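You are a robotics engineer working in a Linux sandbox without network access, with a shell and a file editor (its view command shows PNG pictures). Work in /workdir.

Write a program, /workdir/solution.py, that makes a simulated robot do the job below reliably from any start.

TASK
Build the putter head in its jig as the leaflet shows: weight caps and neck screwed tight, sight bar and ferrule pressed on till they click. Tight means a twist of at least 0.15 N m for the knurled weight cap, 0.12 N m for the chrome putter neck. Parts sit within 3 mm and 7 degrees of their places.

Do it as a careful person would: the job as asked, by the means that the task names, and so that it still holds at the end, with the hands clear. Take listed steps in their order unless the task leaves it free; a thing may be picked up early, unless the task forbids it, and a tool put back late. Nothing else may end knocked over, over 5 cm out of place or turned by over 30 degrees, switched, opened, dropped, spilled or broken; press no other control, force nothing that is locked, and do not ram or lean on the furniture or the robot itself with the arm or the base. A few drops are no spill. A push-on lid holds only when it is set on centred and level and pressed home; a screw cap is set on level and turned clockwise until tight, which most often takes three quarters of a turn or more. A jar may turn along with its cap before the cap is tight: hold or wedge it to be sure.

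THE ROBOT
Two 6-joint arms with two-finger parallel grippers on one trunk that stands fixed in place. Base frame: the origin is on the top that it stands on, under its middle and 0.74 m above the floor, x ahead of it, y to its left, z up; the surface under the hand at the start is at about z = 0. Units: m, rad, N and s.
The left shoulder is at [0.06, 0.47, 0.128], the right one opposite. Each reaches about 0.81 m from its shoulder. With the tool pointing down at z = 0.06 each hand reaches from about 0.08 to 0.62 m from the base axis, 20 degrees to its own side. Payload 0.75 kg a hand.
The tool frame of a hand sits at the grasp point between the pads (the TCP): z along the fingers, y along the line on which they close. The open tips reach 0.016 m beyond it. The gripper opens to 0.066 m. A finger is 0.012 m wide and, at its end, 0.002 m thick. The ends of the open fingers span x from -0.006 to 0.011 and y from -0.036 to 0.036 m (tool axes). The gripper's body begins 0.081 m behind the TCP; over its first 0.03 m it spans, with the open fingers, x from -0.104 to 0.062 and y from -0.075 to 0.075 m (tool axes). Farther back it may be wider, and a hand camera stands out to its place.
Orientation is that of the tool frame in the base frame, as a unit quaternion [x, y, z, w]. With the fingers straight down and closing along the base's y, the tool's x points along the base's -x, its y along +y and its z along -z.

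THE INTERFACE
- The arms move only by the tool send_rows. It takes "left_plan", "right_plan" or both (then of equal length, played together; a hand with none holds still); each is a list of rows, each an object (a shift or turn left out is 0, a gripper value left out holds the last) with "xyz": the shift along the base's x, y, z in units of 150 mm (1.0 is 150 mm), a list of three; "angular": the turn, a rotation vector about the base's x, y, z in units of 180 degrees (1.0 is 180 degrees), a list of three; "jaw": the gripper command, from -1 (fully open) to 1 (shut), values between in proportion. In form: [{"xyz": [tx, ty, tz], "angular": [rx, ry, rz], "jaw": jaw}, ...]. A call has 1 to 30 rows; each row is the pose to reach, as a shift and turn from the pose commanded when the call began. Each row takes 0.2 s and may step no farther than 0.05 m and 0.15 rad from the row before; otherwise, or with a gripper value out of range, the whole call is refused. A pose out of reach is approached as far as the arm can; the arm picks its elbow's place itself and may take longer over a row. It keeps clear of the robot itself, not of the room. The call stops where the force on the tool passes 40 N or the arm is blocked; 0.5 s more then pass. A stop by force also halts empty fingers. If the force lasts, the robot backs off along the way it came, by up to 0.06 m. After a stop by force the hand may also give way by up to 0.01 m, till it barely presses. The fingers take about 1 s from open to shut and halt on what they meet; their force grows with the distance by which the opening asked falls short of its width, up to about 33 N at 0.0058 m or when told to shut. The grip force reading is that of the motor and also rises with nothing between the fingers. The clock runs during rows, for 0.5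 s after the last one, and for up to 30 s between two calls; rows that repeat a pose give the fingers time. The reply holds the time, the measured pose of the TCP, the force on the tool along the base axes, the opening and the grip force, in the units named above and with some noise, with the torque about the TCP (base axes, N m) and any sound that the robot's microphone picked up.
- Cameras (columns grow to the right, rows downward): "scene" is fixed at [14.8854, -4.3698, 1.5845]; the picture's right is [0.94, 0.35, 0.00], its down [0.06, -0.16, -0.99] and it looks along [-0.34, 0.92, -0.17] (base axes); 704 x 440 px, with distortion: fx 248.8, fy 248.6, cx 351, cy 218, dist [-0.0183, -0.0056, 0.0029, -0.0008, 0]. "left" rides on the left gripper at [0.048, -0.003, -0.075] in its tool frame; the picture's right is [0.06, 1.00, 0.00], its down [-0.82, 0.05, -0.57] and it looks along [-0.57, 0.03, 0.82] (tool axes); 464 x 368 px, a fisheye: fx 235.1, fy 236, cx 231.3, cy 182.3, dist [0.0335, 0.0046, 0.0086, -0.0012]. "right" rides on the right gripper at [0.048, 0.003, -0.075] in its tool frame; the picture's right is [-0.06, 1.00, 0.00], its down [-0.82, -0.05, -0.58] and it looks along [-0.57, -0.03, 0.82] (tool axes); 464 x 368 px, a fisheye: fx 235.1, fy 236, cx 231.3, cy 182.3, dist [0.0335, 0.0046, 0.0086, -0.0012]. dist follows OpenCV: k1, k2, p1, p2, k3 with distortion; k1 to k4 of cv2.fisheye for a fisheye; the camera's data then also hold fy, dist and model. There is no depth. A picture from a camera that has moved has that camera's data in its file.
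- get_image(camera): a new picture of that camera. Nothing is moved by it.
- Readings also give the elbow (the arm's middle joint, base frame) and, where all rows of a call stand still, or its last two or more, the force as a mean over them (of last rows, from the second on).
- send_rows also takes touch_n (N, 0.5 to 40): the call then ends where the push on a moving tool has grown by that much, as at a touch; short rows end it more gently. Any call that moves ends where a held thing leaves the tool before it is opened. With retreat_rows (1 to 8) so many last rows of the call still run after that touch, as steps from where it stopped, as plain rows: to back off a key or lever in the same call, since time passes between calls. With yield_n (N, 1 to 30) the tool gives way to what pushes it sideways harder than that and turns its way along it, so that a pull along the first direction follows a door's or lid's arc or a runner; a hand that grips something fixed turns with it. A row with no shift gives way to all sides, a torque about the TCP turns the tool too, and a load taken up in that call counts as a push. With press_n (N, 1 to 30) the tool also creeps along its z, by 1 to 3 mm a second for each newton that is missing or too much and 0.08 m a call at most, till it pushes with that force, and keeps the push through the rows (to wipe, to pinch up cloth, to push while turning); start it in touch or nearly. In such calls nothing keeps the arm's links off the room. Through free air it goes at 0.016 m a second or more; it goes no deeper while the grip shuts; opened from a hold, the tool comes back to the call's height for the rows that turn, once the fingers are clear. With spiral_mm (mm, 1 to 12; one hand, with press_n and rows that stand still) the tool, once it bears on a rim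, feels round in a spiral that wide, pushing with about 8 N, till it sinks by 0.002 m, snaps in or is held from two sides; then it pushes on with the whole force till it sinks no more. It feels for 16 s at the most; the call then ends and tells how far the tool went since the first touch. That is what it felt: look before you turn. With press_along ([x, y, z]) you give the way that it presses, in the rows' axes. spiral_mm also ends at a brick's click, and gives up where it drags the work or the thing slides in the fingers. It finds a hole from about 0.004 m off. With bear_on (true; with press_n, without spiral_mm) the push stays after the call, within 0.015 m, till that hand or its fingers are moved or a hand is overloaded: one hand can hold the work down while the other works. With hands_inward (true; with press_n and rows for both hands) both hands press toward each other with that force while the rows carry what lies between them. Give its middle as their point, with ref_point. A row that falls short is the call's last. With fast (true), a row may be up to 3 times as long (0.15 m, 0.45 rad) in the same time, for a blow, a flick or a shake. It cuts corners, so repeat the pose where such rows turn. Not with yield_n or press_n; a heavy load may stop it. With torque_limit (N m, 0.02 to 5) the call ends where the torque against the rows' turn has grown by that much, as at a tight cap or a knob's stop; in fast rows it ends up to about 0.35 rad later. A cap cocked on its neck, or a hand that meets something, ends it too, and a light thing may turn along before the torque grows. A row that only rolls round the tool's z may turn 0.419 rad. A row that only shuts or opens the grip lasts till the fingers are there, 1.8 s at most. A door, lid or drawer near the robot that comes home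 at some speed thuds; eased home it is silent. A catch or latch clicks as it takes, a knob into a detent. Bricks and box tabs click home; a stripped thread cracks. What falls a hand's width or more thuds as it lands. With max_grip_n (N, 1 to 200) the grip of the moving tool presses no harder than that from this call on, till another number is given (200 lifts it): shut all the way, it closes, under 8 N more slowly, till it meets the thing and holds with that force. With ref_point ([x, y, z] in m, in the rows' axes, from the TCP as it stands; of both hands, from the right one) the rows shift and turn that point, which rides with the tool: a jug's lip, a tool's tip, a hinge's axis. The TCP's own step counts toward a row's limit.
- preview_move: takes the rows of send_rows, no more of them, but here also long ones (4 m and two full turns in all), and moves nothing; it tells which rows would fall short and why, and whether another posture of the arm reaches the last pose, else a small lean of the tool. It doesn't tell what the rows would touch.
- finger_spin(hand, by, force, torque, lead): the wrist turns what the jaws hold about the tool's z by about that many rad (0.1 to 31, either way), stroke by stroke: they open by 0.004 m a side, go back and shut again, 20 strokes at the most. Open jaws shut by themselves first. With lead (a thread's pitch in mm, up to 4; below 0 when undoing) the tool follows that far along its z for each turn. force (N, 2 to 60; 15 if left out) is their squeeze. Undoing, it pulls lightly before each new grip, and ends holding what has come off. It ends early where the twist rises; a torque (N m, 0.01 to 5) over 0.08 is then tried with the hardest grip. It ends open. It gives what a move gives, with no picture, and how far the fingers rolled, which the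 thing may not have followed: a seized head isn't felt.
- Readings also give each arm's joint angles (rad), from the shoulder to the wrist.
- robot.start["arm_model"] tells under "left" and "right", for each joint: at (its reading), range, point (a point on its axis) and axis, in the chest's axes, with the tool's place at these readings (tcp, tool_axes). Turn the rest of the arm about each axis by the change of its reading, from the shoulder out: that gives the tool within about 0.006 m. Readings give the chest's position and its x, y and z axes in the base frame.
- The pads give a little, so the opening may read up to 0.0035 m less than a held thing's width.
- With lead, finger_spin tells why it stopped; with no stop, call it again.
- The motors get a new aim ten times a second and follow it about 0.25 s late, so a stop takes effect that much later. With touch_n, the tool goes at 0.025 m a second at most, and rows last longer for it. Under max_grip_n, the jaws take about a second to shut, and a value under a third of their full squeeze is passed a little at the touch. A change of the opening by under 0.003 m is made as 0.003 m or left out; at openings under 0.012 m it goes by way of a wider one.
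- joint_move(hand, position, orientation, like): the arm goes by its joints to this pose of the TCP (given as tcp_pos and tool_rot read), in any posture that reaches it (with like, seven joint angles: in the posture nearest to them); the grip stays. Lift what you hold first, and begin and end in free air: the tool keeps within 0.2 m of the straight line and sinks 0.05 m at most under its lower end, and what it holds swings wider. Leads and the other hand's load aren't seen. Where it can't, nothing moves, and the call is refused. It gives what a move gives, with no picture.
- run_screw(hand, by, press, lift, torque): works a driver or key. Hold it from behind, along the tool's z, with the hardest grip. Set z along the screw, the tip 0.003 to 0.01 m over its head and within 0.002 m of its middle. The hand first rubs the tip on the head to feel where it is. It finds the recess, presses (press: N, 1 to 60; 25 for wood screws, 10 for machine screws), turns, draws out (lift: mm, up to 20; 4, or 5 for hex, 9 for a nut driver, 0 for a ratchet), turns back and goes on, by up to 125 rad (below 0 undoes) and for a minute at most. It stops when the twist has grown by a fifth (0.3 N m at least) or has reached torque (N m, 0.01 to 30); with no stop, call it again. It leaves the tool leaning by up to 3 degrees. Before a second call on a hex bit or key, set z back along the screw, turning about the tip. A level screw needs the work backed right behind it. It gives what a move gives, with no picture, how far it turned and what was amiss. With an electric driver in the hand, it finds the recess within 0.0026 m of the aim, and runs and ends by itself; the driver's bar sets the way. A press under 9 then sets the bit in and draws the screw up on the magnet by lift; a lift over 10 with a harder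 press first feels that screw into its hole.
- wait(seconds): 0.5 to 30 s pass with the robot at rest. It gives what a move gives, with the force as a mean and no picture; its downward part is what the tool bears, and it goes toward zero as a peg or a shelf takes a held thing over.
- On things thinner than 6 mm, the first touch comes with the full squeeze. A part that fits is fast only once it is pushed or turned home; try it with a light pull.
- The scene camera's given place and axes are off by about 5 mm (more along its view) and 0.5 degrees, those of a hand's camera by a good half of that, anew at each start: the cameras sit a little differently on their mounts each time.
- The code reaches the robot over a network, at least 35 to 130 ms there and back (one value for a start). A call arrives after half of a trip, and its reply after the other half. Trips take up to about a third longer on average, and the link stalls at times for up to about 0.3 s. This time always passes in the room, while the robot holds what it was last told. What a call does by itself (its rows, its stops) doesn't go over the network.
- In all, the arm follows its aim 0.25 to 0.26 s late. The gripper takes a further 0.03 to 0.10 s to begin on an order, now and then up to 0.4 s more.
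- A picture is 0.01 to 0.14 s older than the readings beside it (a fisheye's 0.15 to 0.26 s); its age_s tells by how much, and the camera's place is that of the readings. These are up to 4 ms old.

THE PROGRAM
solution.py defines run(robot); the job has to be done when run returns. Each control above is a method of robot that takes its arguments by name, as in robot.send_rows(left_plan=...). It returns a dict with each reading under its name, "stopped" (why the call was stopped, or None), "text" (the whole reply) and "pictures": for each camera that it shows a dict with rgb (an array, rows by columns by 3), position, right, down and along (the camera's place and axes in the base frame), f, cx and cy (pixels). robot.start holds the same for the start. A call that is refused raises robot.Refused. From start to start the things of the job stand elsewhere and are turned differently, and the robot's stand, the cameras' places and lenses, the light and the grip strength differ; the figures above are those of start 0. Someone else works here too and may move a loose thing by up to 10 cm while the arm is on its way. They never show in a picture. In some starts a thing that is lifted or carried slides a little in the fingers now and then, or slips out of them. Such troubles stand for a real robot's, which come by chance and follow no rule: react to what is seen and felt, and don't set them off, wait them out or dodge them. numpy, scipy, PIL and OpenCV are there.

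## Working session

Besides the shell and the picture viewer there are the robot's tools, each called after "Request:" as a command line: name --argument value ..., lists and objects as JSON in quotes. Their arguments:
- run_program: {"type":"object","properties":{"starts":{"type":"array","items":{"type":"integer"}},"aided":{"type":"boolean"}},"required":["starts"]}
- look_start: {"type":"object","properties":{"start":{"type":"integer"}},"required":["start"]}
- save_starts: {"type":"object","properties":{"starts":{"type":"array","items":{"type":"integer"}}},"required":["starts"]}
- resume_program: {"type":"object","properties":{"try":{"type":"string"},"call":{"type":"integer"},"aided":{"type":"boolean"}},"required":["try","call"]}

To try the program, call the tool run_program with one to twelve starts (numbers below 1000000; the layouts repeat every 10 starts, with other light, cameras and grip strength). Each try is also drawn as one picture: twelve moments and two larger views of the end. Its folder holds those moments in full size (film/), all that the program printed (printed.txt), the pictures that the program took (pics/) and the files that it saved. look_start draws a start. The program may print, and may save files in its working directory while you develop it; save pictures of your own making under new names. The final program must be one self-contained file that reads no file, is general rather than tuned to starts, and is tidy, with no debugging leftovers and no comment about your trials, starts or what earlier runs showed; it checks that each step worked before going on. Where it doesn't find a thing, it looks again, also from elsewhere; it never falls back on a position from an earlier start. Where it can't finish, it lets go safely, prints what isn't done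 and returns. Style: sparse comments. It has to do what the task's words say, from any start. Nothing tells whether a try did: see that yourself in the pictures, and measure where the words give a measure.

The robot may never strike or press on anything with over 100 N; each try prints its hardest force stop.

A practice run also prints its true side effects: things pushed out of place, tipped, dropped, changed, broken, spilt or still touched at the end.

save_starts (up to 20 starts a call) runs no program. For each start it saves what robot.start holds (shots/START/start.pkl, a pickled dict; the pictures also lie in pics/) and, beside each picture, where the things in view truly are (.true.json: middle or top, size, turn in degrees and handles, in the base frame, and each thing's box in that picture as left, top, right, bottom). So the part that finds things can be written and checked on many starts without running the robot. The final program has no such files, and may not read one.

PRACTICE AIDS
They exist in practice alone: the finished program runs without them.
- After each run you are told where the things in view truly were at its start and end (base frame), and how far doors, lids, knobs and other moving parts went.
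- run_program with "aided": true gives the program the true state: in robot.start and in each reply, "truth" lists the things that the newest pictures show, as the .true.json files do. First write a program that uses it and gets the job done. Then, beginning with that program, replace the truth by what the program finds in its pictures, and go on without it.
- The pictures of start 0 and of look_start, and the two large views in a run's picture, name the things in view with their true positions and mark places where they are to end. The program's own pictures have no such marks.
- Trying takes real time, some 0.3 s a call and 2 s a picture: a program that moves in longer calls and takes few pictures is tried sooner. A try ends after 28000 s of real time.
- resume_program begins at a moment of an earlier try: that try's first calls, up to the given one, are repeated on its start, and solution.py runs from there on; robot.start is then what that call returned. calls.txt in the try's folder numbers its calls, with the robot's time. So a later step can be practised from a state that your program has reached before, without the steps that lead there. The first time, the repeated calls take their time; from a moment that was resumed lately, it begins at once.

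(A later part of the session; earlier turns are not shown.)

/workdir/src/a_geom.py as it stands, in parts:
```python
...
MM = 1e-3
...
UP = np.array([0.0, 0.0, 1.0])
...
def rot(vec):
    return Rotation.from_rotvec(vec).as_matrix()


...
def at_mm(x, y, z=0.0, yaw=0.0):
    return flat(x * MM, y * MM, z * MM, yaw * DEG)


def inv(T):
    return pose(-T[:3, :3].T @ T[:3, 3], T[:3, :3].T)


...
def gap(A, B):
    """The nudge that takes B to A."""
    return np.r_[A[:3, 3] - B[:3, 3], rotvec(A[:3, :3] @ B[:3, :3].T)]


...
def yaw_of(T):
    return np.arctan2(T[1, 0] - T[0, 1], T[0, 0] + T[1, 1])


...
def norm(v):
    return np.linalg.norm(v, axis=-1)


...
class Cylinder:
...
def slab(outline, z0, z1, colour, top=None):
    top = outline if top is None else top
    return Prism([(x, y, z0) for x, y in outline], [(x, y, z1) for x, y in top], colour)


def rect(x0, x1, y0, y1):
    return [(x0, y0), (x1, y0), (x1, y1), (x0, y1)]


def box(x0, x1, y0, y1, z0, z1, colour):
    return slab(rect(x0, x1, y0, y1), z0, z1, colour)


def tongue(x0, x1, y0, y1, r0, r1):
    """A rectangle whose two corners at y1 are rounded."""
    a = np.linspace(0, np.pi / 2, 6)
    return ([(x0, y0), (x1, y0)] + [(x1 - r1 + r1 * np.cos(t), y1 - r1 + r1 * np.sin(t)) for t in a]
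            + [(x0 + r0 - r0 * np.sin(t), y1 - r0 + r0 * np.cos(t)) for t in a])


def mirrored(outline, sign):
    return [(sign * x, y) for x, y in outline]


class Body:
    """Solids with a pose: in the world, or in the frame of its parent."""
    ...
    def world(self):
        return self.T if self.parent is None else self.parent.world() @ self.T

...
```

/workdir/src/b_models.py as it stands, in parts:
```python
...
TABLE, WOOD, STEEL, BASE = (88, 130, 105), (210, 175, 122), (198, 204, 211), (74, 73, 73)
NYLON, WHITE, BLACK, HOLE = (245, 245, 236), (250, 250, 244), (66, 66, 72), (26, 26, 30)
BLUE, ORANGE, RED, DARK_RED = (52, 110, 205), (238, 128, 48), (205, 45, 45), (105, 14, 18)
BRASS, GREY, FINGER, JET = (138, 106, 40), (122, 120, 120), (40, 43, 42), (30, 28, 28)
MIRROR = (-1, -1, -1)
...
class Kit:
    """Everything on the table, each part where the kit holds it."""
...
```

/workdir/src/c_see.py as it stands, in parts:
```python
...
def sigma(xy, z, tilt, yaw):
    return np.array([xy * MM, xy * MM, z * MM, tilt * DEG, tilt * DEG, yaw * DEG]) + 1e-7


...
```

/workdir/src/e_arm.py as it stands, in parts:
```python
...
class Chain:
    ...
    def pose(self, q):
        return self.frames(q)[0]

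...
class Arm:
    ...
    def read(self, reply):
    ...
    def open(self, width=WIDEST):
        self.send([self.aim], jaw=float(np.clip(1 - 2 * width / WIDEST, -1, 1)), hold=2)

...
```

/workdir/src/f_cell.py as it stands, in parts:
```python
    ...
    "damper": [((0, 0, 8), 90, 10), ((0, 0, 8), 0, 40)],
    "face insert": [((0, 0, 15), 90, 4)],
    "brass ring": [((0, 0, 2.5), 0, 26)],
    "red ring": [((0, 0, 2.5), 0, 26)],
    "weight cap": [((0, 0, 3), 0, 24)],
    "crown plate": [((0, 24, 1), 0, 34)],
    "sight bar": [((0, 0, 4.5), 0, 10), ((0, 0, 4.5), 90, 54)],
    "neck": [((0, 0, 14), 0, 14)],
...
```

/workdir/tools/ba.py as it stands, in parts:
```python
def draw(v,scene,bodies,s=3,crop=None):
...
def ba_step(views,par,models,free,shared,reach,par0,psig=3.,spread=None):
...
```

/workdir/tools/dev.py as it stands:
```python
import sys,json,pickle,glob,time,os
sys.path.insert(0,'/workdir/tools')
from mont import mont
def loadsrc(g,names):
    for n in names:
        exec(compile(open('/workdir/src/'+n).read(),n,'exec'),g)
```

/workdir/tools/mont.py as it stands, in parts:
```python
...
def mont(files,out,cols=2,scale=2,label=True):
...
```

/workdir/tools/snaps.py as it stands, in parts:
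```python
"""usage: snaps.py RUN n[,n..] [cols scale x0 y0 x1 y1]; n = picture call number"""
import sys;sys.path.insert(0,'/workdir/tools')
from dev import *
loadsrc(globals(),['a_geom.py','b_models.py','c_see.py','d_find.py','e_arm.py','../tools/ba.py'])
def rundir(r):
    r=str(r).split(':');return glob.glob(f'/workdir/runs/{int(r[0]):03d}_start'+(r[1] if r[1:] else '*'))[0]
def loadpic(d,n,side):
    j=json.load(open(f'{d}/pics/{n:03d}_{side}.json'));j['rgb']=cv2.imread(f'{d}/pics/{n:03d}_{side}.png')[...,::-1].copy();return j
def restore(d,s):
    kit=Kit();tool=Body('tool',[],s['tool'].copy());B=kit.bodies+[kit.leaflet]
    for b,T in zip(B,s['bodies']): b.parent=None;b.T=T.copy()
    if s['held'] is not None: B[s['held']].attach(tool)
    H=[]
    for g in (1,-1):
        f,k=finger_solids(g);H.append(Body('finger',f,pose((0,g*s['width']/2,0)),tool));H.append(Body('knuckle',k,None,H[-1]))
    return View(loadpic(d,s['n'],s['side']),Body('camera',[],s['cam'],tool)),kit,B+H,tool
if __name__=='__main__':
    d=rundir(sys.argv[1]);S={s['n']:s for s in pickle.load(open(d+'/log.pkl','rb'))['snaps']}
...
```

View /workdir/view/a.png

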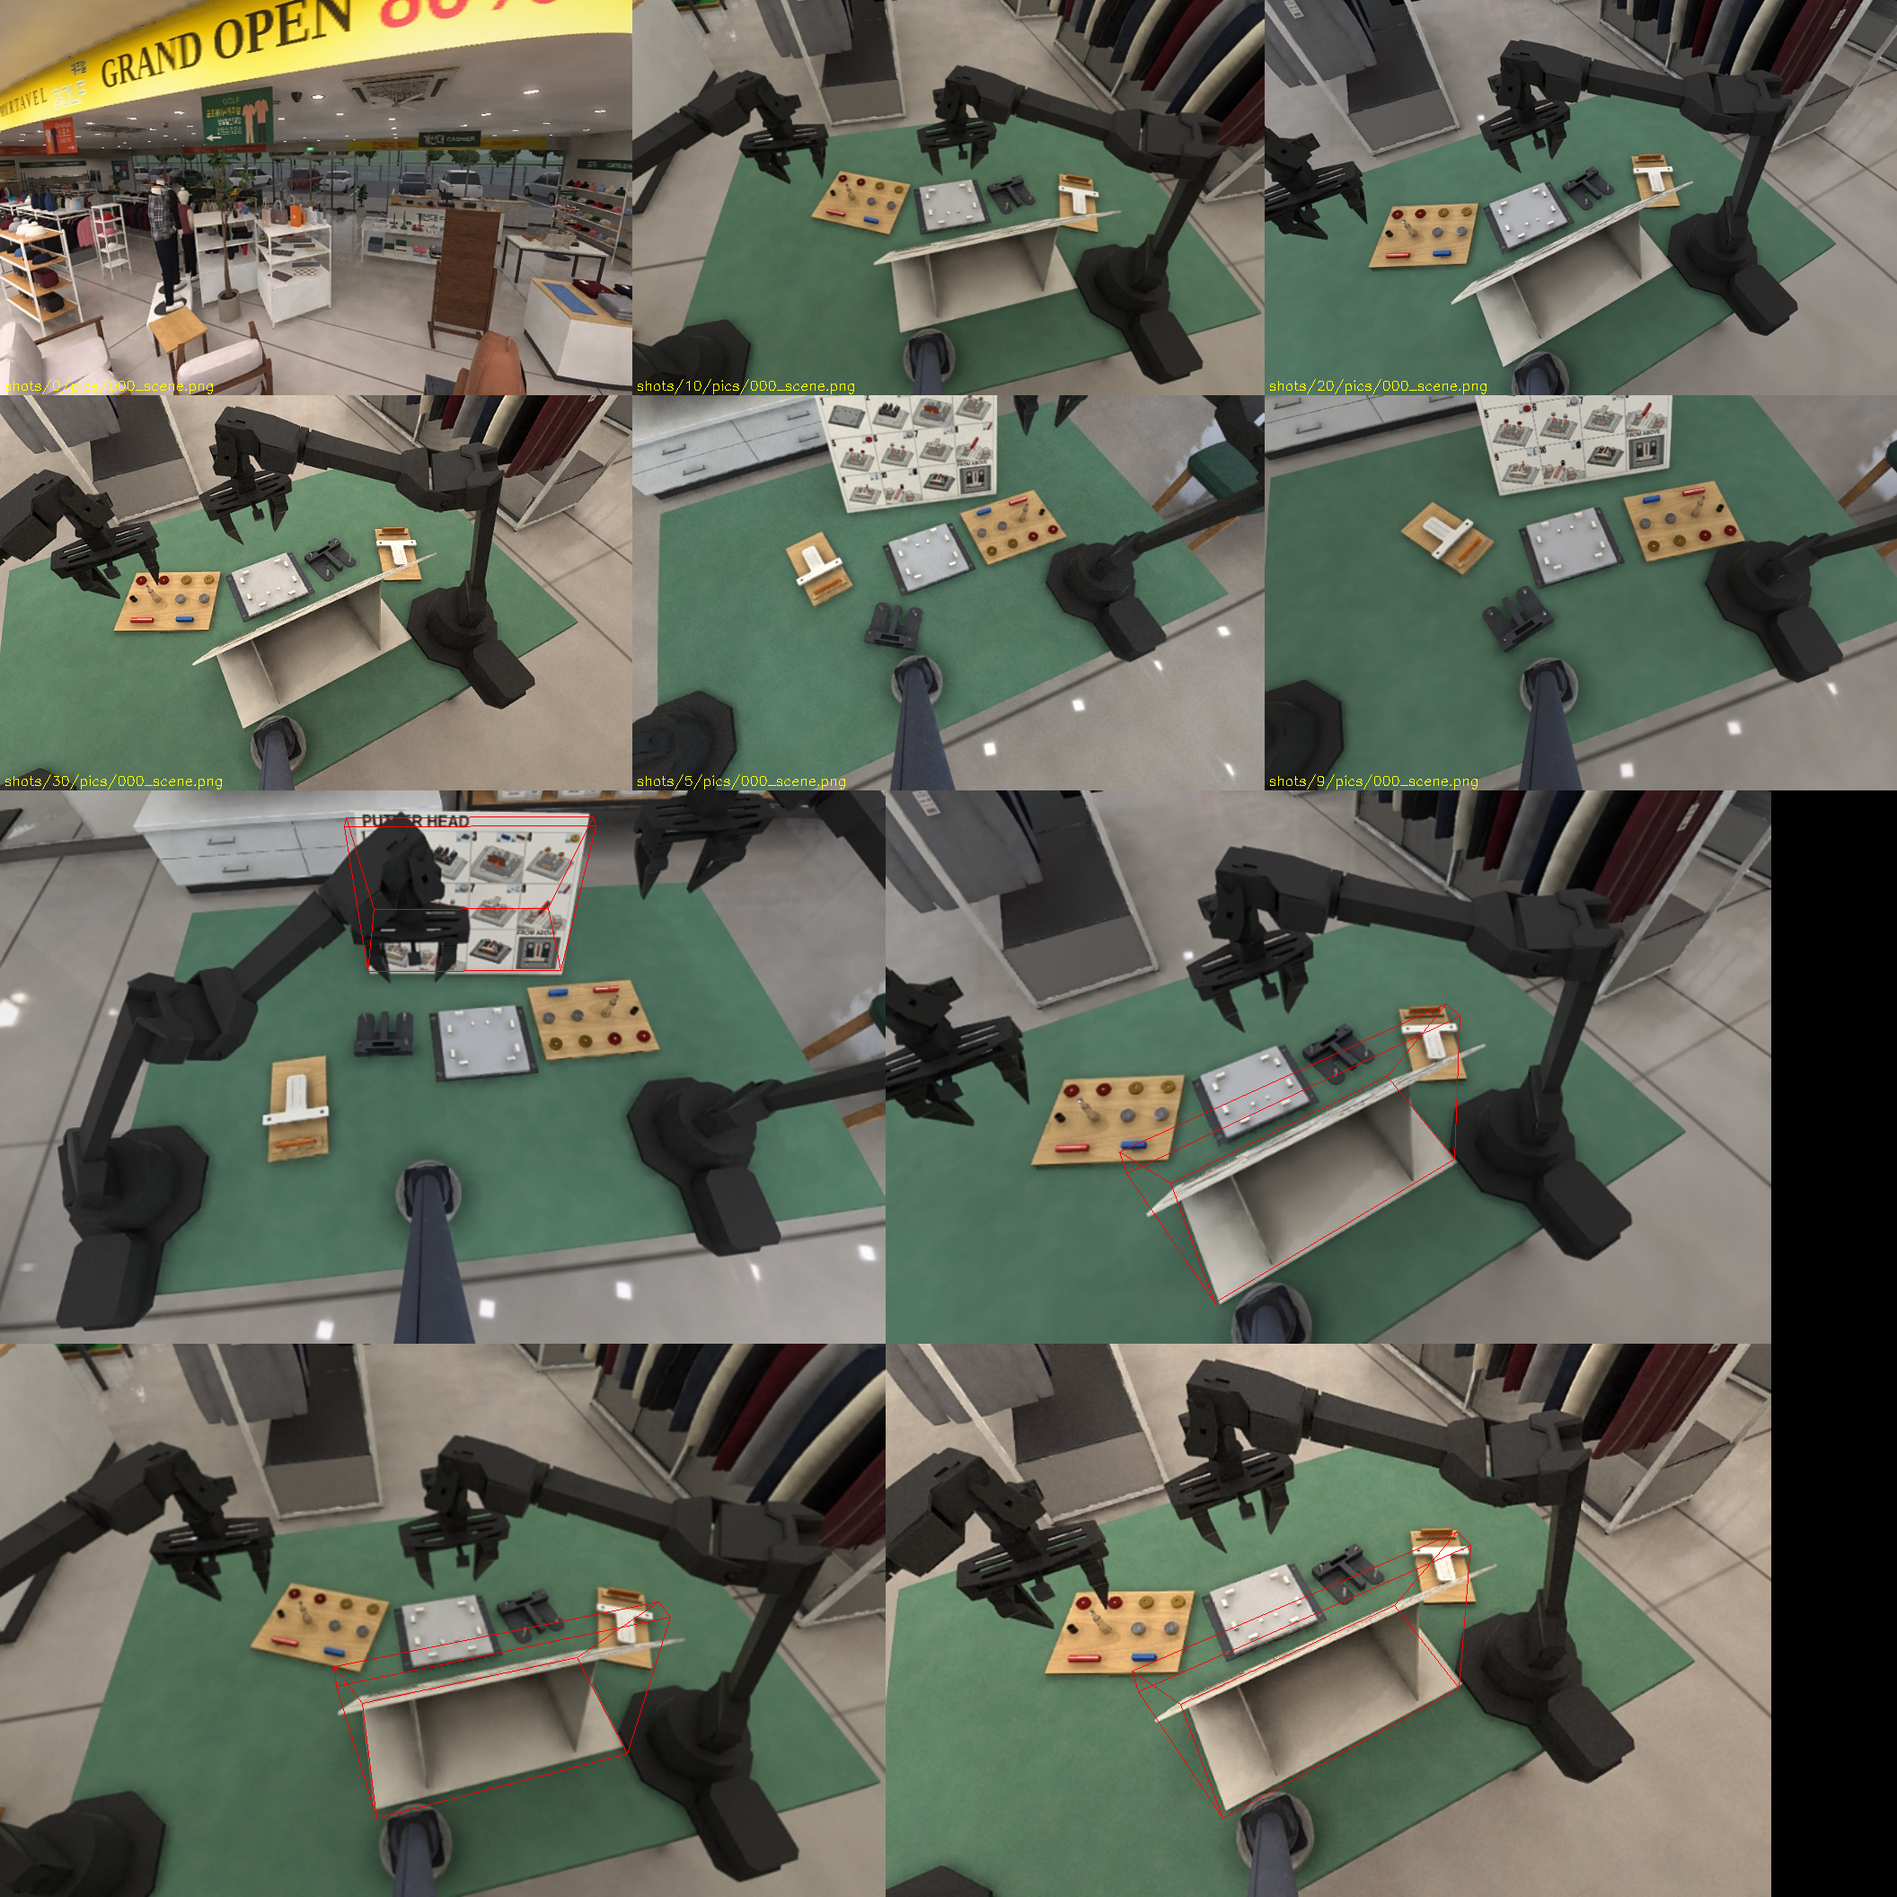

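```bash
cd /workdir && ls runs/010_start3/pics | grep png | tr '\n' ' '; echo; ls runs/010_start4/pics | grep png| tr '\n' ' '; du -sh runs/010_start3; ls -la runs/010_start3 runs/010_start4; head -8 runs/010_start3/calls.txt
```

```text
000_left.png 000_right.png 000_scene.png 006_right.png 008_right.png 028_right.png 033_right.png 035_right.png 037_right.png 047_right.png 052_right.png 055_right.png 057_right.png 066_right.png 071_right.png 073_right.png 075_right.png 105_right.png 140_right.png 166_right.png 174_right.png 178_right.png 182_left.png 184_left.png 189_left.png 193_left.png 196_left.png 198_left.png 236_left.png 277_left.png 306_left.png 315_left.png 319_left.png 324_right.png 326_right.png 330_right.png 334_right.png 337_right.png 339_right.png 344_right.png 348_right.png 350_right.png 352_right.png 359_right.png 363_right.png 365_right.png 367_right.png 403_right.png 449_right.png 471_right.png 481_right.png 485_right.png 487_right.png 490_right.png 498_right.png 502_right.png 504_right.png 506_right.png 513_right.png 518_right.png 520_right.png 522_right.png 528_right.png 532_right.png 534_right.png 536_right.png 544_right.png 548_right.png 550_right.png 552_right.png 559_right.png 563_right.png 565_right.png 567_right.png 582_right.png 590_right.png 592_right.png 598_right.png 602_right.png 604_right.png 606_right.png 644_right.png 686_right.png 717_right.png 735_right.png 744_left.png 746_left.png 752_left.png 756_left.png 758_left.png 760_left.png 780_left.png 784_left.png 787_right.png 789_right.png 809_right.png 814_right.png 816_right.png 818_right.png 829_right.png 833_right.png 835_right.png 837_right.png 841_right.png 845_right.png 847_right.png 849_right.png 869_right.png 876_right.png 878_right.png 880_right.png 885_right.png 889_right.png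 891_right.png 893_right.png 906_right.png 912_right.png 915_right.png 917_right.png 922_right.png 926_right.png 929_right.png 931_right.png 936_right.png 943_right.png 
000_left.png 000_right.png 000_scene.png 007_right.png 009_right.png 033_right.png 039_right.png 041_right.png 043_right.png 054_right.png 059_right.png 062_right.png 066_left.png 068_left.png 075_left.png 082_left.png 085_left.png 087_left.png 135_left.png 176_left.png 223_left.png 240_left.png 244_left.png 249_right.png 251_right.png 256_right.png 261_right.png 263_right.png 265_right.png 269_right.png 274_right.png 276_right.png 278_right.png 289_right.png 293_right.png 295_right.png 297_right.png 333_right.png 398_right.png 446_right.png 456_right.png 460_right.png 462_right.png 464_right.png 485_right.png 489_right.png 491_right.png 493_right.png 505_right.png 509_right.png 511_right.png 513_right.png 517_right.png 521_right.png 523_right.png 525_right.png 542_right.png 546_right.png 548_right.png 550_right.png 557_right.png 561_right.png 563_right.png 565_right.png 577_right.png 584_right.png 587_right.png 589_right.png 593_right.png 597_right.png 599_right.png 602_right.png 650_right.png 686_right.png 715_right.png 735_right.png 744_left.png 746_left.png 750_left.png 754_left.png 756_left.png 758_left.png 769_left.png 774_left.png 778_right.png 780_right.png 791_right.png 795_right.png 797_right.png 799_right.png 817_right.png 821_right.png 823_right.png 825_right.png 831_right.png 835_right.png 837_right.png 839_right.png 859_right.png 866_right.png 868_right.png 870_right.png 875_right.png 879_right.png 881_right.png 883_right.png 890_right.png 897_right.png 899_right.png 901_right.png 907_right.png 911_right.png 913_right.png 915_right.png 924_right.png 931_right.png 33M	runs/010_start3
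runs/010_start3:
total 5536
drwxr-xr-x  4 agent agent    4096 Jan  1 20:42 .
drwxr-xr-x 11 agent agent    4096 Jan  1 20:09 ..
-rw-r--r--  1 agent agent   19461 Jan  1  1970 calls.txt
drwxr-xr-x  2 agent agent    4096 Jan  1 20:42 film
-rw-r--r--  1 agent agent 1372802 Jan  1  1970 film.png
-rw-r--r--  1 agent agent 4125414 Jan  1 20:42 log.pkl
-rw-r--r--  1 agent agent   44184 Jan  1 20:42 notes.txt
drwxr-xr-x  2 agent agent   12288 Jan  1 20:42 pics
-rw-r--r--  1 agent agent      26 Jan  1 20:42 printed.txt
-rw-r--r--  1 agent agent   64994 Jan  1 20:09 solution.py

runs/010_start4:
total 5608
drwxr-xr-x  4 agent agent    4096 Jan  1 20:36 .
drwxr-xr-x 11 agent agent    4096 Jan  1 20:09 ..
-rw-r--r--  1 agent agent   19201 Jan  1  1970 calls.txt
drwxr-xr-x  2 agent agent    4096 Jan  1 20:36 film
-rw-r--r--  1 agent agent 1391200 Jan  1  1970 film.png
-rw-r--r--  1 agent agent 4147133 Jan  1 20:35 log.pkl
-rw-r--r--  1 agent agent   81574 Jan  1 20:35 notes.txt
drwxr-xr-x  2 agent agent   12288 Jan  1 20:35 pics
-rw-r--r--  1 agent agent      26 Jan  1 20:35 printed.txt
-rw-r--r--  1 agent agent   64994 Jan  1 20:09 solution.py
1 6.7 s send_rows
2 9.4 s send_rows
3 16.4 s send_rows
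4 16.5 s get_image
5 18.6 s send_rows
6 18.8 s get_image
7 20.7 s send_rows
8 22.3 s send_rows
```

```bash
cd /workdir && python3 - <<'E'
s=open('tools/snaps.py').read()
s=s.replace('''    j=json.load(open(f'{d}/pics/{n:03d}_{side}.json'));j['rgb']=cv2.imread(f'{d}/pics/{n:03d}_{side}.png')[...,::-1].copy();return j''','''    if d not in _ORDER:
        ns=[int(l.split()[0]) for l in open(d+'/calls.txt') if 'get_image' in l]
        fs=sorted([f for f in glob.glob(d+'/pics/*.png') if int(os.path.basename(f).split('_')[0])>0],key=lambda f:int(os.path.basename(f).split('_')[0]))
        assert len(ns)==len(fs),(len(ns),len(fs));_ORDER[d]=dict(zip(ns,fs))
    f=_ORDER[d][n];j=json.load(open(f[:-4]+'.json'));j['rgb']=cv2.imread(f)[...,::-1].copy();return j''').replace("def loadpic","_ORDER={}\ndef loadpic")
open('tools/snaps.py','w').write(s)
open('tools/stack.py','w').write('''import cv2,sys,numpy as np
I=[cv2.imread('/workdir/view/%s.png'%n) for n in sys.argv[1:]];w=max(i.shape[1] for i in I)
cv2.imwrite('/workdir/view/a.png',np.vstack([np.pad(i,((0,0),(0,w-i.shape[1]),(0,0))) for i in I]))
''')
E
rm view/a.png; python3 tools/snaps.py 10:4 4r,4,6r,6 4 1 40 0 424 260 && cp view/a.png view/b.png && python3 tools/snaps.py 10:3 509r,517r,531r,531 4 2 150 70 320 230 && python3 tools/stack.py b a
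```

```text
(no output)
```

View /workdir/view/a.png

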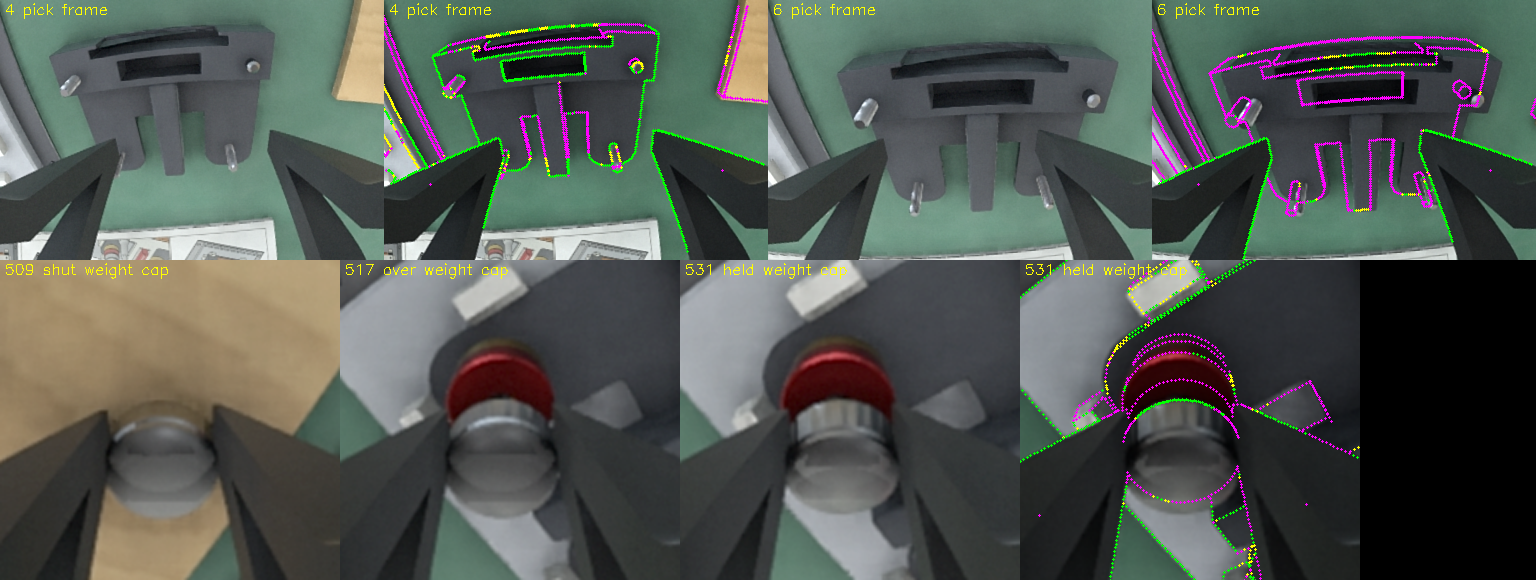

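```bash
cd /workdir && cat tools/ba.py; python3 - <<'E'
import pickle
L=pickle.load(open('runs/010_start3/log.pkl','rb'))
print(' '.join(f"{s['n']}:{s['tag'].replace(' ','_')[:10]}" for s in L['snaps']))
E
```

```text
def draw(v,scene,bodies,s=3,crop=None):
    im=cv2.resize(v.rgb.astype(np.uint8)[...,::-1],None,fx=s,fy=s,interpolation=cv2.INTER_CUBIC)
    e=Edges(v,scene,bodies,2.0,3000)
    if len(e.local):
        e.match(2);sh,sc=e.peaks(np.zeros(len(e.uv)),1.)
        for u,a,b in zip(e.uv,sh,sc):
            c=(0,255,0) if b>0.3 and abs(a)<0.7 else (0,255,255) if b>0.3 else (255,0,255)
            cv2.circle(im,tuple(((u+.5)*s-.5).round().astype(int)),1 if s>3 else 0,c,-1 if s>3 else 2)
    if crop: im=im[crop[1]*s:crop[3]*s,crop[0]*s:crop[2]*s]
    return im
class E2(Edges):
    def points(self, body, scene, eye, spacing, most):
        loc,al,so=Edges.points(self,body,scene,eye,spacing,most)
        e=apply(inv(body.world()),eye);ids=np.zeros(len(loc),int);fr=np.zeros(len(loc))
        for k in np.unique(so):
            a,b=body.solids[k].edges(e);m=np.flatnonzero(so==k)
            d=loc[m,None]-a;t=((d*(b-a)).sum(-1)/(((b-a)**2).sum(-1)+1e-15)).clip(0,1)
            j=norm(d-t[...,None]*(b-a)).argmin(1);ids[m]=j;fr[m]=t[np.arange(len(m)),j]
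        return loc,al,so*1000+ids+fr*0.999
    def relocal(self,solids):
        out=self.local.copy()
        for k,b in enumerate(self.bodies):
            if b.name not in solids: continue
            e=apply(inv(b.world()),self.view.eye());m=np.flatnonzero(self.which==k);so=(self.solid[m]//1000).astype(int)
            for q in np.unique(so):
                a,c=solids[b.name][q].edges(e);mm=m[so==q];j=(self.solid[mm]%1000).astype(int);fr=(self.solid[mm]%1)/0.999
                out[mm]=a[j]+(c-a)[j]*fr[:,None]
        return out
def ba_step(views,par,models,free,shared,reach,par0,psig=3.,spread=None):
    # views: list of (view, scene, bodies, {mover:sigma}, priors); shared: {body:sigma}
    names=list(free);n=len(names);sh=list(shared)
    base={m:f(NS(par)) for m,f in models.items()}
    alt=[]
    for k in names:
        q=dict(par);q[k]+=0.05;d={}
        for m,f in models.items():
            S=f(NS(q))
            if any(not np.allclose(a.edges(np.array([.3,.2,.1]))[0],b.edges(np.array([.3,.2,.1]))[0],atol=1e-8,rtol=0) for a,b in zip(S,base[m])): d[m]=S
        alt.append(d)
    N=n+6*len(sh);data=[]
    for v,scene,bodies,own,pri in views:
        for b in scene:
            if b.name in base: b.solids=base[b.name]
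        e=E2(v,scene,bodies,3.,900);e.match(reach+1)
        uv0=v.project(e.world(e.relocal(base)))
        Jp=np.stack([((v.project(e.world(e.relocal(d)))-uv0)*e.normal).sum(1)/0.05 if d else np.zeros(len(uv0)) for d in alt],1) if n else np.zeros((len(uv0),0))
        data.append((e,np.c_[Jp,e.slopes(sh)] if sh else Jp,e.slopes(list(own)),own,pri))
    x=np.zeros(N);ys=[np.zeros(d[2].shape[1]) for d in data]
    K=np.diag(np.concatenate([np.full(n,1/psig**2)]+[1/shared[b]**2 for b in sh]));dr=np.r_[[par[k]-par0[k] for k in names],np.zeros(6*len(sh))]
    for sp in np.geomspace(reach,spread or max(0.5,reach/4),6):
        H=K.copy();g=-K@dr;keep=[];res=[]
        for (e,A,B,own,pri),y in zip(data,ys):
            ex=A@x+B@y;s,sc=e.peaks(ex,1.5*sp);w=e.weight*sc/(1+((s-ex)/sp)**2)**2/max(.7,sp)**2
            Kc=np.diag(1/np.concatenate(list(own.values()))**2);dc=np.concatenate([gap(m.T,pri[m]) for m in own])
            Hb=np.linalg.inv((B.T*w)@B+Kc);C=(A.T*w)@B;gb=B.T@(w*s)-Kc@dc
            H+=(A.T*w)@A-C@Hb@C.T;g+=A.T@(w*s)-C@Hb@gb;keep.append((Hb,C,gb));res.append((s-ex)[sc>0.3])
        x=np.linalg.solve(H,g);ys=[Hb@(gb-C.T@x) for Hb,C,gb in keep]
    for k,d in zip(names,x): par[k]+=d
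    for i,b in enumerate(sh): b.T=nudged(b.T,x[n+6*i:n+6*i+6])
    for (e,A,B,own,pri),y in zip(data,ys):
        for i,m in enumerate(own): m.T=nudged(m.T,y[6*i:6*i+6])
    r=np.concatenate(res);print('reach',reach,'n',len(r),'mad',np.median(abs(r)).round(3),'bias',r.mean().round(3))
    return dict(zip(names,np.sqrt(np.diag(np.linalg.inv(H)))))
4:pick_frame 6:pick_frame 22:shut_frame 26:over_frame 28:over_frame 30:over_frame 38:held_frame 42:free_frame 44:pick_dampe 46:pick_dampe 53:shut_dampe 57:over_dampe 59:over_dampe 61:over_dampe 86:over_dampe 116:over_dampe 139:over_dampe 146:held_dampe 150:free_dampe 153:pick_face_ 155:pick_face_ 159:shut_face_ 163:over_face_ 165:over_face_ 167:over_face_ 202:over_face_ 240:over_face_ 268:over_face_ 276:held_face_ 280:free_face_ 284:pick_brass 286:pick_brass 290:shut_brass 294:over_brass 296:over_brass 298:over_brass 303:held_brass 307:free_brass 309:pick_brass 311:pick_brass 317:shut_brass 321:over_brass 323:over_brass 325:over_brass 359:over_brass 403:over_brass 424:over_brass 434:held_brass 438:free_brass 440:pick_red_r 442:pick_red_r 450:shut_red_r 454:over_red_r 456:over_red_r 458:over_red_r 465:held_red_r 469:free_red_r 471:pick_red_r 473:pick_red_r 479:shut_red_r 483:over_red_r 485:over_red_r 487:over_red_r 494:held_red_r 498:free_red_r 500:pick_weigh 502:pick_weigh 509:shut_weigh 513:over_weigh 515:over_weigh 517:over_weigh 531:held_weigh 538:pick_weigh 540:pick_weigh 546:shut_weigh 550:over_weigh 552:over_weigh 554:over_weigh 591:over_weigh 631:over_weigh 662:over_weigh 679:held_weigh 687:pick_crown 689:pick_crown 695:shut_crown 699:over_crown 701:over_crown 703:over_crown 722:held_crown 726:free_crown 729:pick_crown 731:pick_crown 751:shut_crown 755:over_crown 757:over_crown 759:over_crown 770:held_crown 774:free_crown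 776:pick_sight 778:pick_sight 782:shut_sight 786:over_sight 788:over_sight 790:over_sight 809:held_sight 816:free_sight 818:pick_neck 820:pick_neck 825:shut_neck 829:over_neck 831:over_neck 833:over_neck 845:held_neck 851:free_neck 854:pick_ferru 856:pick_ferru 861:shut_ferru 865:over_ferru 867:over_ferru 869:over_ferru 874:held_ferru 881:free_ferru
```

```bash
cd /workdir && python3 tools/snaps.py 10:3 500r,502r,540r,778r,782r,820r,825r,831r,856r,861r,689r,498r 4 2 135 15 325 215
```

```text
(no output)
```

View /workdir/view/a.png

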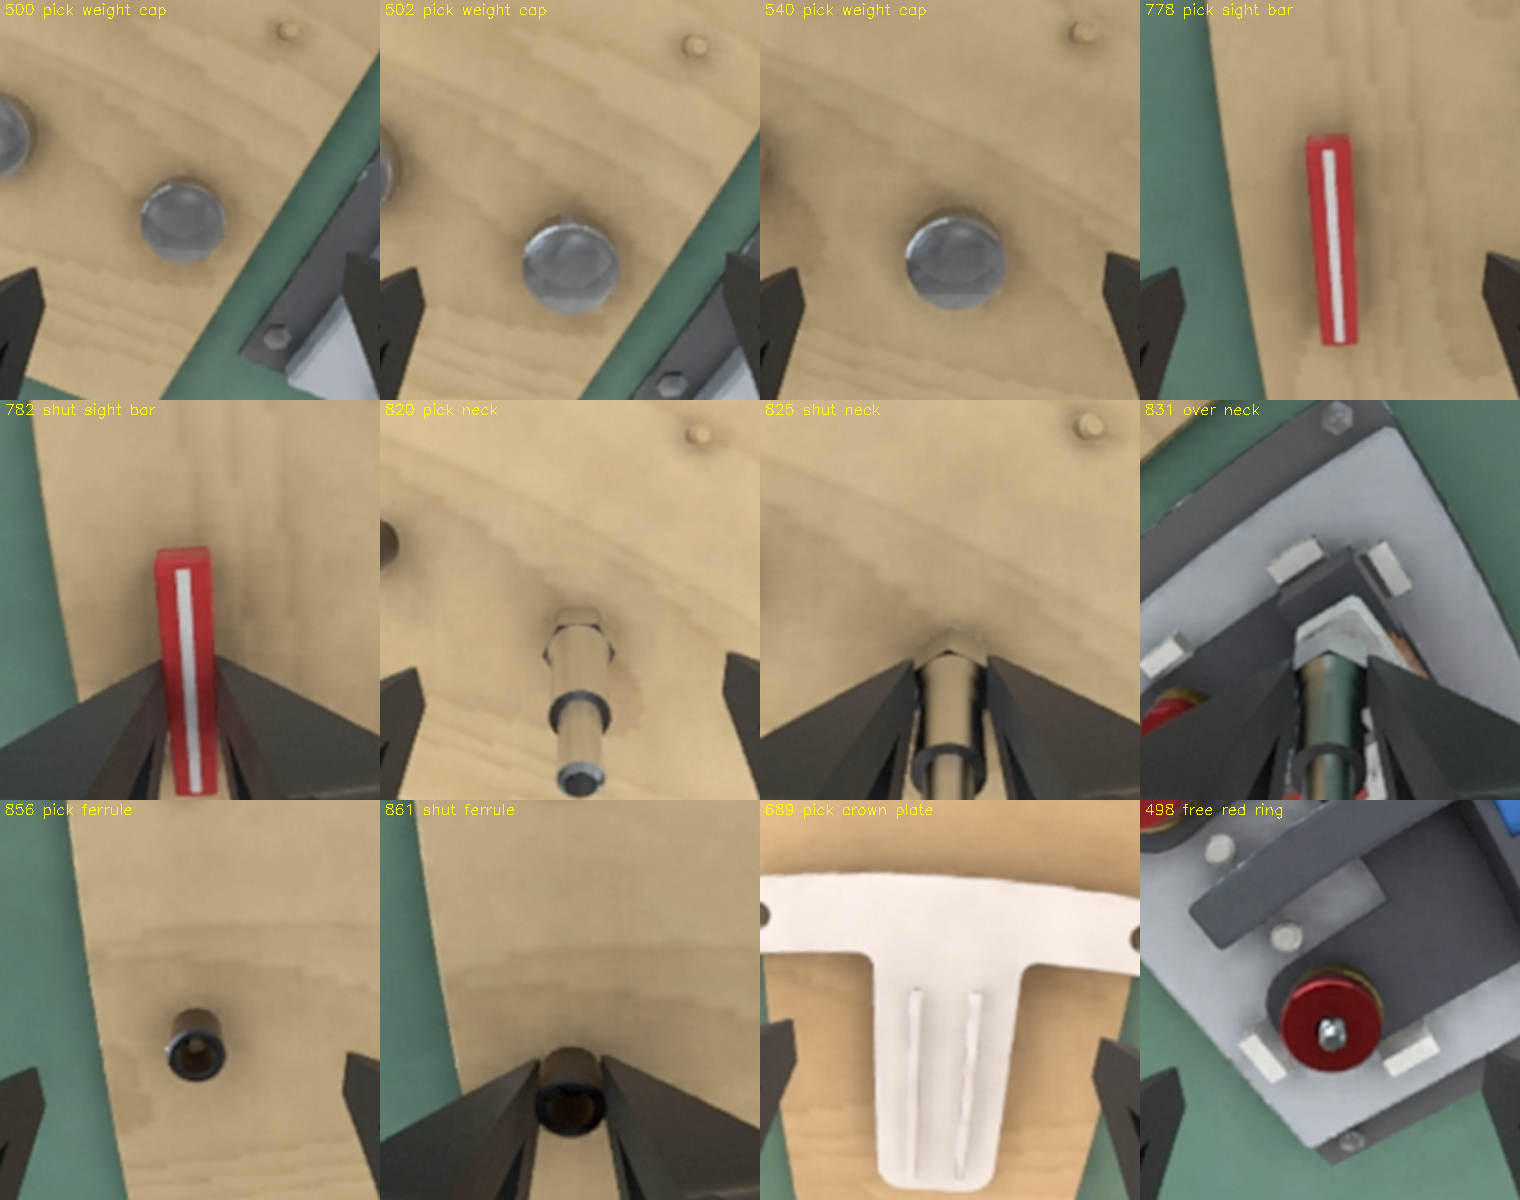

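```bash
cd /workdir && cat > tools/calib3.py <<'E'
import sys;sys.path.insert(0,'/workdir/tools')
from snaps import *
from types import SimpleNamespace as NS
np.set_printoptions(suppress=True,linewidth=200,precision=2)
P0=dict(jbx=98,jby=77,jbz=4.7,jx=80,jy=75,jz=14.5,jch=0.6,f0=37,f1=53,fy0=-54.8,fy1=-45.2,fyt=-48.5,r0=31,r1=47,ry0=55.2,ry1=64.8,ryt=58.5,sx0=56.2,sx1=65.8,sxt=59.5,sya=-30,syb=25,sh=8,bz0=19.8,bz1=23.8,px=14.5,py=35,pr=3.7,pz=20.2,
 slot=-45.4,slw=2.3,slx=33.6,slo=29.6,pock=-34.6,pw=5.5,pl=20.5,bt=20,by=-25,wt=4,wx=21.5,wy=3,spw=6.8,spy=42.8,spz=19.5,wr=13.5,stx=39,sty=32,stz=27,str=2.6,pix=45,piy=-34,piz=26,nsz=35,
 plw=9,plt=5,tw=17,tl=79,rx=7,rw=1.6,ry0_=17,ry1_=73,rz=8.4,hr=3.4,hx=45,
 rr=13,rh=8,cr=12,ch=12,ct=11.5,nb=8.6,nbz=12,nr=7,nsh=42,ntr=4.2,ntz=62,fr=7,fh=15,fi=4.5,dx=20,dy=5,dz=14,bx=5,bly=27,bz=10,bs=1.2,bsl=24,ix=33,iy=2,iz=23,boz=8)
def jig(p):
    S=[box(-p.jbx,p.jbx,-p.jby,p.jby,0,p.jbz,BASE),box(-p.jx,p.jx,-p.jy,p.jy,p.jbz,p.jz,STEEL)]
    B=[(rect(p.f0,p.f1,p.fy0,p.fy1),rect(p.f0,p.f1,p.fy0,p.fyt)),(rect(p.r0,p.r1,p.ry0,p.ry1),rect(p.r0,p.r1,p.ryt,p.ry1))]
    B+=[(rect(p.sx0,p.sx1,y-p.sh,y+p.sh),rect(p.sxt,p.sx1,y-p.sh,y+p.sh)) for y in(p.sya,p.syb)]
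    for s in(1,-1):
        for foot,top in B:
            foot,top=mirrored(foot,s),mirrored(top,s);S+=[slab(foot,p.jz,p.bz0,NYLON),slab(foot,p.bz0,p.bz1,NYLON,top)]
        S.append(Cylinder(s*p.px,p.py,p.pr,p.jz,p.pz,NYLON))
    return S
def frame(p):
    slot,pocket=(p.slot-p.slw,p.slot+p.slw),(p.pock-p.pw,p.pock+p.pw);X=p.slx
    S=[box(-X,X,slot[1],pocket[0],0,p.bt,BLACK),box(-X,X,pocket[1],p.by,0,p.bt,BLACK),box(-X,X,-50,slot[1],0,2,BLACK),box(-p.wx,p.wx,p.by,p.wy,0,p.wt,BLACK),
       box(-p.spw,p.spw,p.by,p.spy,0,p.spz,BLACK),box(-p.pl,p.pl,*pocket,0,p.bt-0.3,HOLE)]
    for s in(1,-1):
        S+=[slab(mirrored(o,s),0,p.bt,BLACK) for o in(rect(X,56,-50,p.by),rect(p.slo,X,-50,slot[0]),rect(p.pl,X,*pocket))]
        S+=[slab(mirrored(tongue(p.wx,56,p.by,50,p.wr,p.wr),s),0,p.wt,BLACK),Cylinder(s*p.stx,p.sty,p.str,p.wt,p.stz,GREY),Cylinder(s*p.pix,p.piy,p.str,p.bt,p.nsz if s>0 else p.piz,GREY)]
    return S
def plate(p):
    S=[box(-56,56,-9,p.plw,0,p.plt,WHITE),slab(tongue(-p.tw,p.tw,p.plw,p.tl,8,8),0,p.plt,WHITE)]
    for s in(1,-1): S+=[Cylinder(s*p.hx,0,p.hr,1,p.plt+0.05,(110,100,85)),box(s*p.rx-p.rw,s*p.rx+p.rw,p.ry0_,p.ry1_,p.plt,p.rz,WHITE)]
    return S
MODELS={'jig':jig,'frame':frame,'crown plate':plate,
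 'brass ring':lambda p:[Cylinder(0,0,p.rr,0,p.rh,BRASS)],'red ring':lambda p:[Cylinder(0,0,p.rr,0,p.rh,DARK_RED)],
 'weight cap':lambda p:[Cylinder(0,0,p.cr,0,p.ch-0.3,MIRROR),Cylinder(0,0,p.ct,p.ch-0.3,p.ch,(128,128,134))],
 'neck':lambda p:[Cylinder(0,0,p.nb,0,p.nbz,MIRROR),Cylinder(0,0,p.nr,p.nbz,p.nsh-.3,MIRROR),Cylinder(0,0,p.nr+.02,p.nsh-.3,p.nsh,(75,75,78)),Cylinder(0,0,p.ntr,p.nsh,p.ntz-.3,MIRROR),Cylinder(0,0,p.ntr+.02,p.ntz-.3,p.ntz,(85,85,88))],
 'ferrule':lambda p:[Cylinder(0,0,p.fr,0,p.fh-.3,(62,50,38)),Cylinder(0,0,p.fr+.02,p.fh-.3,p.fh,JET)],
 'damper':lambda p:[box(-p.dx,p.dx,-p.dy,p.dy,0,p.dz,BLUE)],'sight bar':lambda p:[box(-p.bx,p.bx,-p.bly,p.bly,0,p.bz,RED),box(-p.bs,p.bs,-p.bsl,p.bsl,p.bz-1,p.bz+.1,WHITE)],
 'face insert':lambda p:[box(-p.ix,p.ix,-p.iy,p.iy,0,p.iz,ORANGE)]}
def views_of(run,ok):
    d=rundir(run);L=pickle.load(open(d+'/log.pkl','rb'));out=[];shared={}
    k0=Kit();s0=L['snaps'][0]
    for b,T in zip(k0.stands,s0['bodies']): b.T=T.copy()
    seated=Body('frame',k0.frame.solids,k0.jig.T@at_mm(0,5,14.5));shared[seated]=sigma(1,1,0.01,1)
    for s in L['snaps']:
        if not ok(s['n']): continue
        v,kit,scene,tool=restore(d,s);own={tool:sigma(4,4,2,2)};B=[]
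        for i,(b,b0) in enumerate(zip(kit.bodies,k0.bodies)):
            dist=norm(b.world()[:3,3]-b0.world()[:3,3]);near=norm(b.world()[:2,3]-tool.T[:2,3])
            if i==s['held']:
                if s['tag'].startswith('shut') and b.name!='frame': T=b.world();b.parent=None;b.T=pose(np.r_[T[:2,3],b0.world()[2,3]],rot(UP*yaw_of(T)));own[b]=sigma(1,0.05,0.1,0 if b.name in RND else 1)
                else: own[b]=sigma(1,1,0.7,0.7)
                B.append(b)
            elif dist<0.003:
                if b.name!='face insert': b.T=b0.world().copy()
                st=b if b0.parent is None else kit.bodies[k0.bodies.index(b0.parent)]
                if norm(st.world()[:2,3]-tool.T[:2,3])<0.13 and b.name!='face insert': B.append(b)
            elif b.name=='frame': scene[i]=seated;B+=[seated]*int(near<0.1)
            elif near<0.1 and b.name in('red ring','damper','face insert'): own[b]=sigma(1,0.7,0.3,0 if b.name in RND else 1);B.append(b)
        if B: out.append((v,scene,B,own,{m:m.T.copy() for m in own},s))
    return out,shared
RND=("brass ring","red ring","weight cap","neck","ferrule")
if __name__=='__main__':
    V,sh=views_of('10:3',lambda n:n<=531 or n in(538,540,546,687,689,695,776,778,782,818,820,825,854,856,861))
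    V2,sh2=views_of('8',lambda n:n<=37 or 77<=n<=130);V+=V2;sh.update(sh2)
    par=dict(P0);free=[k for k in P0 if k not in('jch','boz','fi')]
    for reach in(3,2,2,1.5):
        sd=ba_step([v[:5] for v in V],par,MODELS,free,sh,reach,P0,1.0)
    print(' '.join(f'{k}={par[k]:.2f}({sd[k]:.2f})' for k in free))
    for b in sh: print(inv(V[0][1][0].T)@b.T if b is list(sh)[0] else inv(V2[0][1][0].T)@b.T)
    pickle.dump((par,[(v[5]['n'],v[5]['side'],v[5]['q'],list(v[3])[0].T,v[5]['tag'],[b.name for b in v[2]]) for v in V[:-len(V2)]]),open('/workdir/tools/c3.pkl','wb'))
E
time python3 tools/calib3.py
```

```text
Traceback (most recent call last):
  File "/workdir/tools/calib3.py", line 65, in <module>
    sd=ba_step([v[:5] for v in V],par,MODELS,free,sh,reach,P0,1.0)
  File "../tools/ba.py", line 32, in ba_step
NameError: name 'NS' is not defined

real	0m1.547s
user	0m1.466s
sys	0m0.185s
```

```bash
cd /workdir && sed -i 's/^from dev import \*/from dev import *\nfrom types import SimpleNamespace as NS/' tools/snaps.py && time python3 tools/calib3.py
```

```text
reach 3 n 65327 mad 0.21 bias -0.008
reach 2 n 66125 mad 0.194 bias -0.014
reach 2 n 65907 mad 0.191 bias -0.014
reach 1.5 n 65316 mad 0.186 bias -0.014
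jbx=98.59(0.06) jby=78.01(0.04) jbz=3.80(0.21) jx=79.84(0.03) jy=74.74(0.03) jz=14.46(0.20) f0=37.08(0.04) f1=53.19(0.05) fy0=-54.44(0.03) fy1=-44.07(0.43) fyt=-48.52(0.12) r0=30.95(0.04) r1=47.19(0.05) ry0=54.80(0.05) ry1=64.81(0.04) ryt=58.64(0.06) sx0=56.71(0.03) sx1=65.73(0.03) sxt=59.42(0.04) sya=-29.77(0.04) syb=25.05(0.04) sh=8.13(0.03) bz0=20.51(0.20) bz1=23.75(0.20) px=14.83(0.05) py=34.96(0.06) pr=3.83(0.03) pz=20.56(0.22) slot=-45.81(0.03) slw=2.47(0.02) slx=33.71(0.04) slo=29.25(0.07) pock=-34.61(0.02) pw=5.53(0.01) pl=20.73(0.01) bt=19.30(0.07) by=-25.27(0.02) wt=2.93(0.07) wx=22.12(0.02) wy=2.94(0.03) spw=6.69(0.01) spy=42.50(0.04) spz=18.63(0.07) wr=12.91(0.07) stx=39.08(0.04) sty=32.26(0.06) stz=24.89(0.11) str=3.04(0.01) pix=45.10(0.03) piy=-34.06(0.02) piz=24.76(0.09) nsz=33.02(0.11) plw=8.95(0.03) plt=6.20(0.06) tw=17.02(0.02) tl=79.04(0.09) rx=7.03(0.03) rw=1.88(0.04) ry0_=16.83(0.09) ry1_=72.05(0.35) rz=9.27(0.09) hr=3.46(0.03) hx=45.00(0.04) rr=12.75(0.02) rh=8.01(0.07) cr=11.86(0.03) ch=10.80(0.07) ct=11.30(0.04) nb=9.00(0.07) nbz=12.48(0.32) nr=6.10(0.02) nsh=42.76(0.08) ntr=3.95(0.03) ntz=61.46(0.08) fr=6.46(0.02) fh=14.94(0.07) dx=19.88(0.06) dy=4.81(0.02) dz=14.02(0.21) bx=4.88(0.04) bly=26.63(0.07) bz=10.35(0.06) bs=1.20(0.02) bsl=25.03(0.13) ix=32.88(0.13) iy=1.80(0.01) iz=23.93(0.28)
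[[ 1.   -0.    0.   -0.  ]
 [ 0.    1.   -0.    0.01]
 [-0.    0.    1.    0.02]
 [ 0.    0.    0.    1.  ]]
[[ 1.    0.    0.    0.  ]
 [-0.    1.    0.    0.  ]
 [-0.   -0.    1.    0.02]
 [ 0.    0.    0.    1.  ]]
real	0m24.770s
user	0m45.700s
sys	0m0.224s
```

```bash
cd /workdir && python3 - <<'E'
s=open('tools/calib3.py').read()
s=s.replace("    for b in sh: print(inv(V[0][1][0].T)@b.T if b is list(sh)[0] else inv(V2[0][1][0].T)@b.T)\n","""    for b in sh: print((inv(V[0][1][0].T)@b.T if b is list(sh)[0] else inv(V2[0][1][0].T)@b.T)[:3,3]/MM)
    ims=[]
    for n in map(int,sys.argv[1].split(',')):
        v=[v for v in V if v[5]['n']==n][0];ims.append(draw(v[0],v[1],v[2],4,[180,85,285,215]))
        for m in v[3]: print(n,m.name,(m.T[:3,3]/MM).round(2),gap(m.T,v[4][m])*[1e3,1e3,1e3,57,57,57])
    mont(ims,'/workdir/view/a.png',4,1)
""")
open('tools/calib3.py','w').write(s)
E
python3 tools/calib3.py 502,509,517,531,820,825,856,861 | tail -18
```

```text
517 tool [ 312.67 -171.97   65.64] [-0.37 -0.03  0.26  0.11 -0.27  0.11]
517 red ring [ 312.34 -172.77   26.03] [-0.26 -0.19 -0.03  0.01 -0.01 -0.  ]
517 red ring [313.54 -94.43  25.83] [0. 0. 0. 0. 0. 0.]
517 weight cap [ 0.78 -0.02 20.61] [ 0.74 -0.06  0.43 -0.04 -0.12  0.02]
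517 damper [ 246.11 -133.83   21.53] [-0.33 -0.29 -0.21 -0.04 -0.01 -0.05]
517 face insert [ 235.16 -133.08   17.68] [-0.36  0.07  0.04 -0.   -0.02 -0.01]
531 tool [ 313.53 -169.88   59.77] [-0.51 -0.12  0.3   0.24 -0.38  0.16]
531 red ring [ 312.3  -172.9    26.01] [-0.3  -0.33 -0.06  0.01 -0.01 -0.  ]
531 red ring [313.54 -94.43  25.83] [0. 0. 0. 0. 0. 0.]
531 weight cap [ 0.91 -0.21 20.43] [ 0.84 -0.06  0.18  0.   -0.13 -0.01]
531 damper [ 246.   -133.86   21.45] [-0.44 -0.32 -0.29 -0.05 -0.01  0.13]
531 face insert [ 235.12 -133.06   17.66] [-0.4   0.09  0.02  0.   -0.03  0.04]
820 tool [ 312.64 -396.32   56.06] [-0.27 -0.16 -0.16  0.08 -0.11 -0.06]
825 tool [ 312.5  -394.58   36.92] [-0.4  -0.9  -0.57  0.39 -0.3   0.05]
825 neck [ 311.54 -395.44    8.  ] [-0.78 -0.58 -0.    0.02 -0.01 -0.  ]
856 tool [ 315.78 -456.02   47.76] [ 0.31 -0.53 -1.93  0.09 -0.83  0.2 ]
861 tool [ 314.74 -454.57   27.54] [ 1.47 -0.4  -2.35 -0.52 -0.76  0.29]
861 ferrule [ 312.72 -454.64    8.  ] [-0.09 -0.34  0.   -0.    0.   -0.  ]
```

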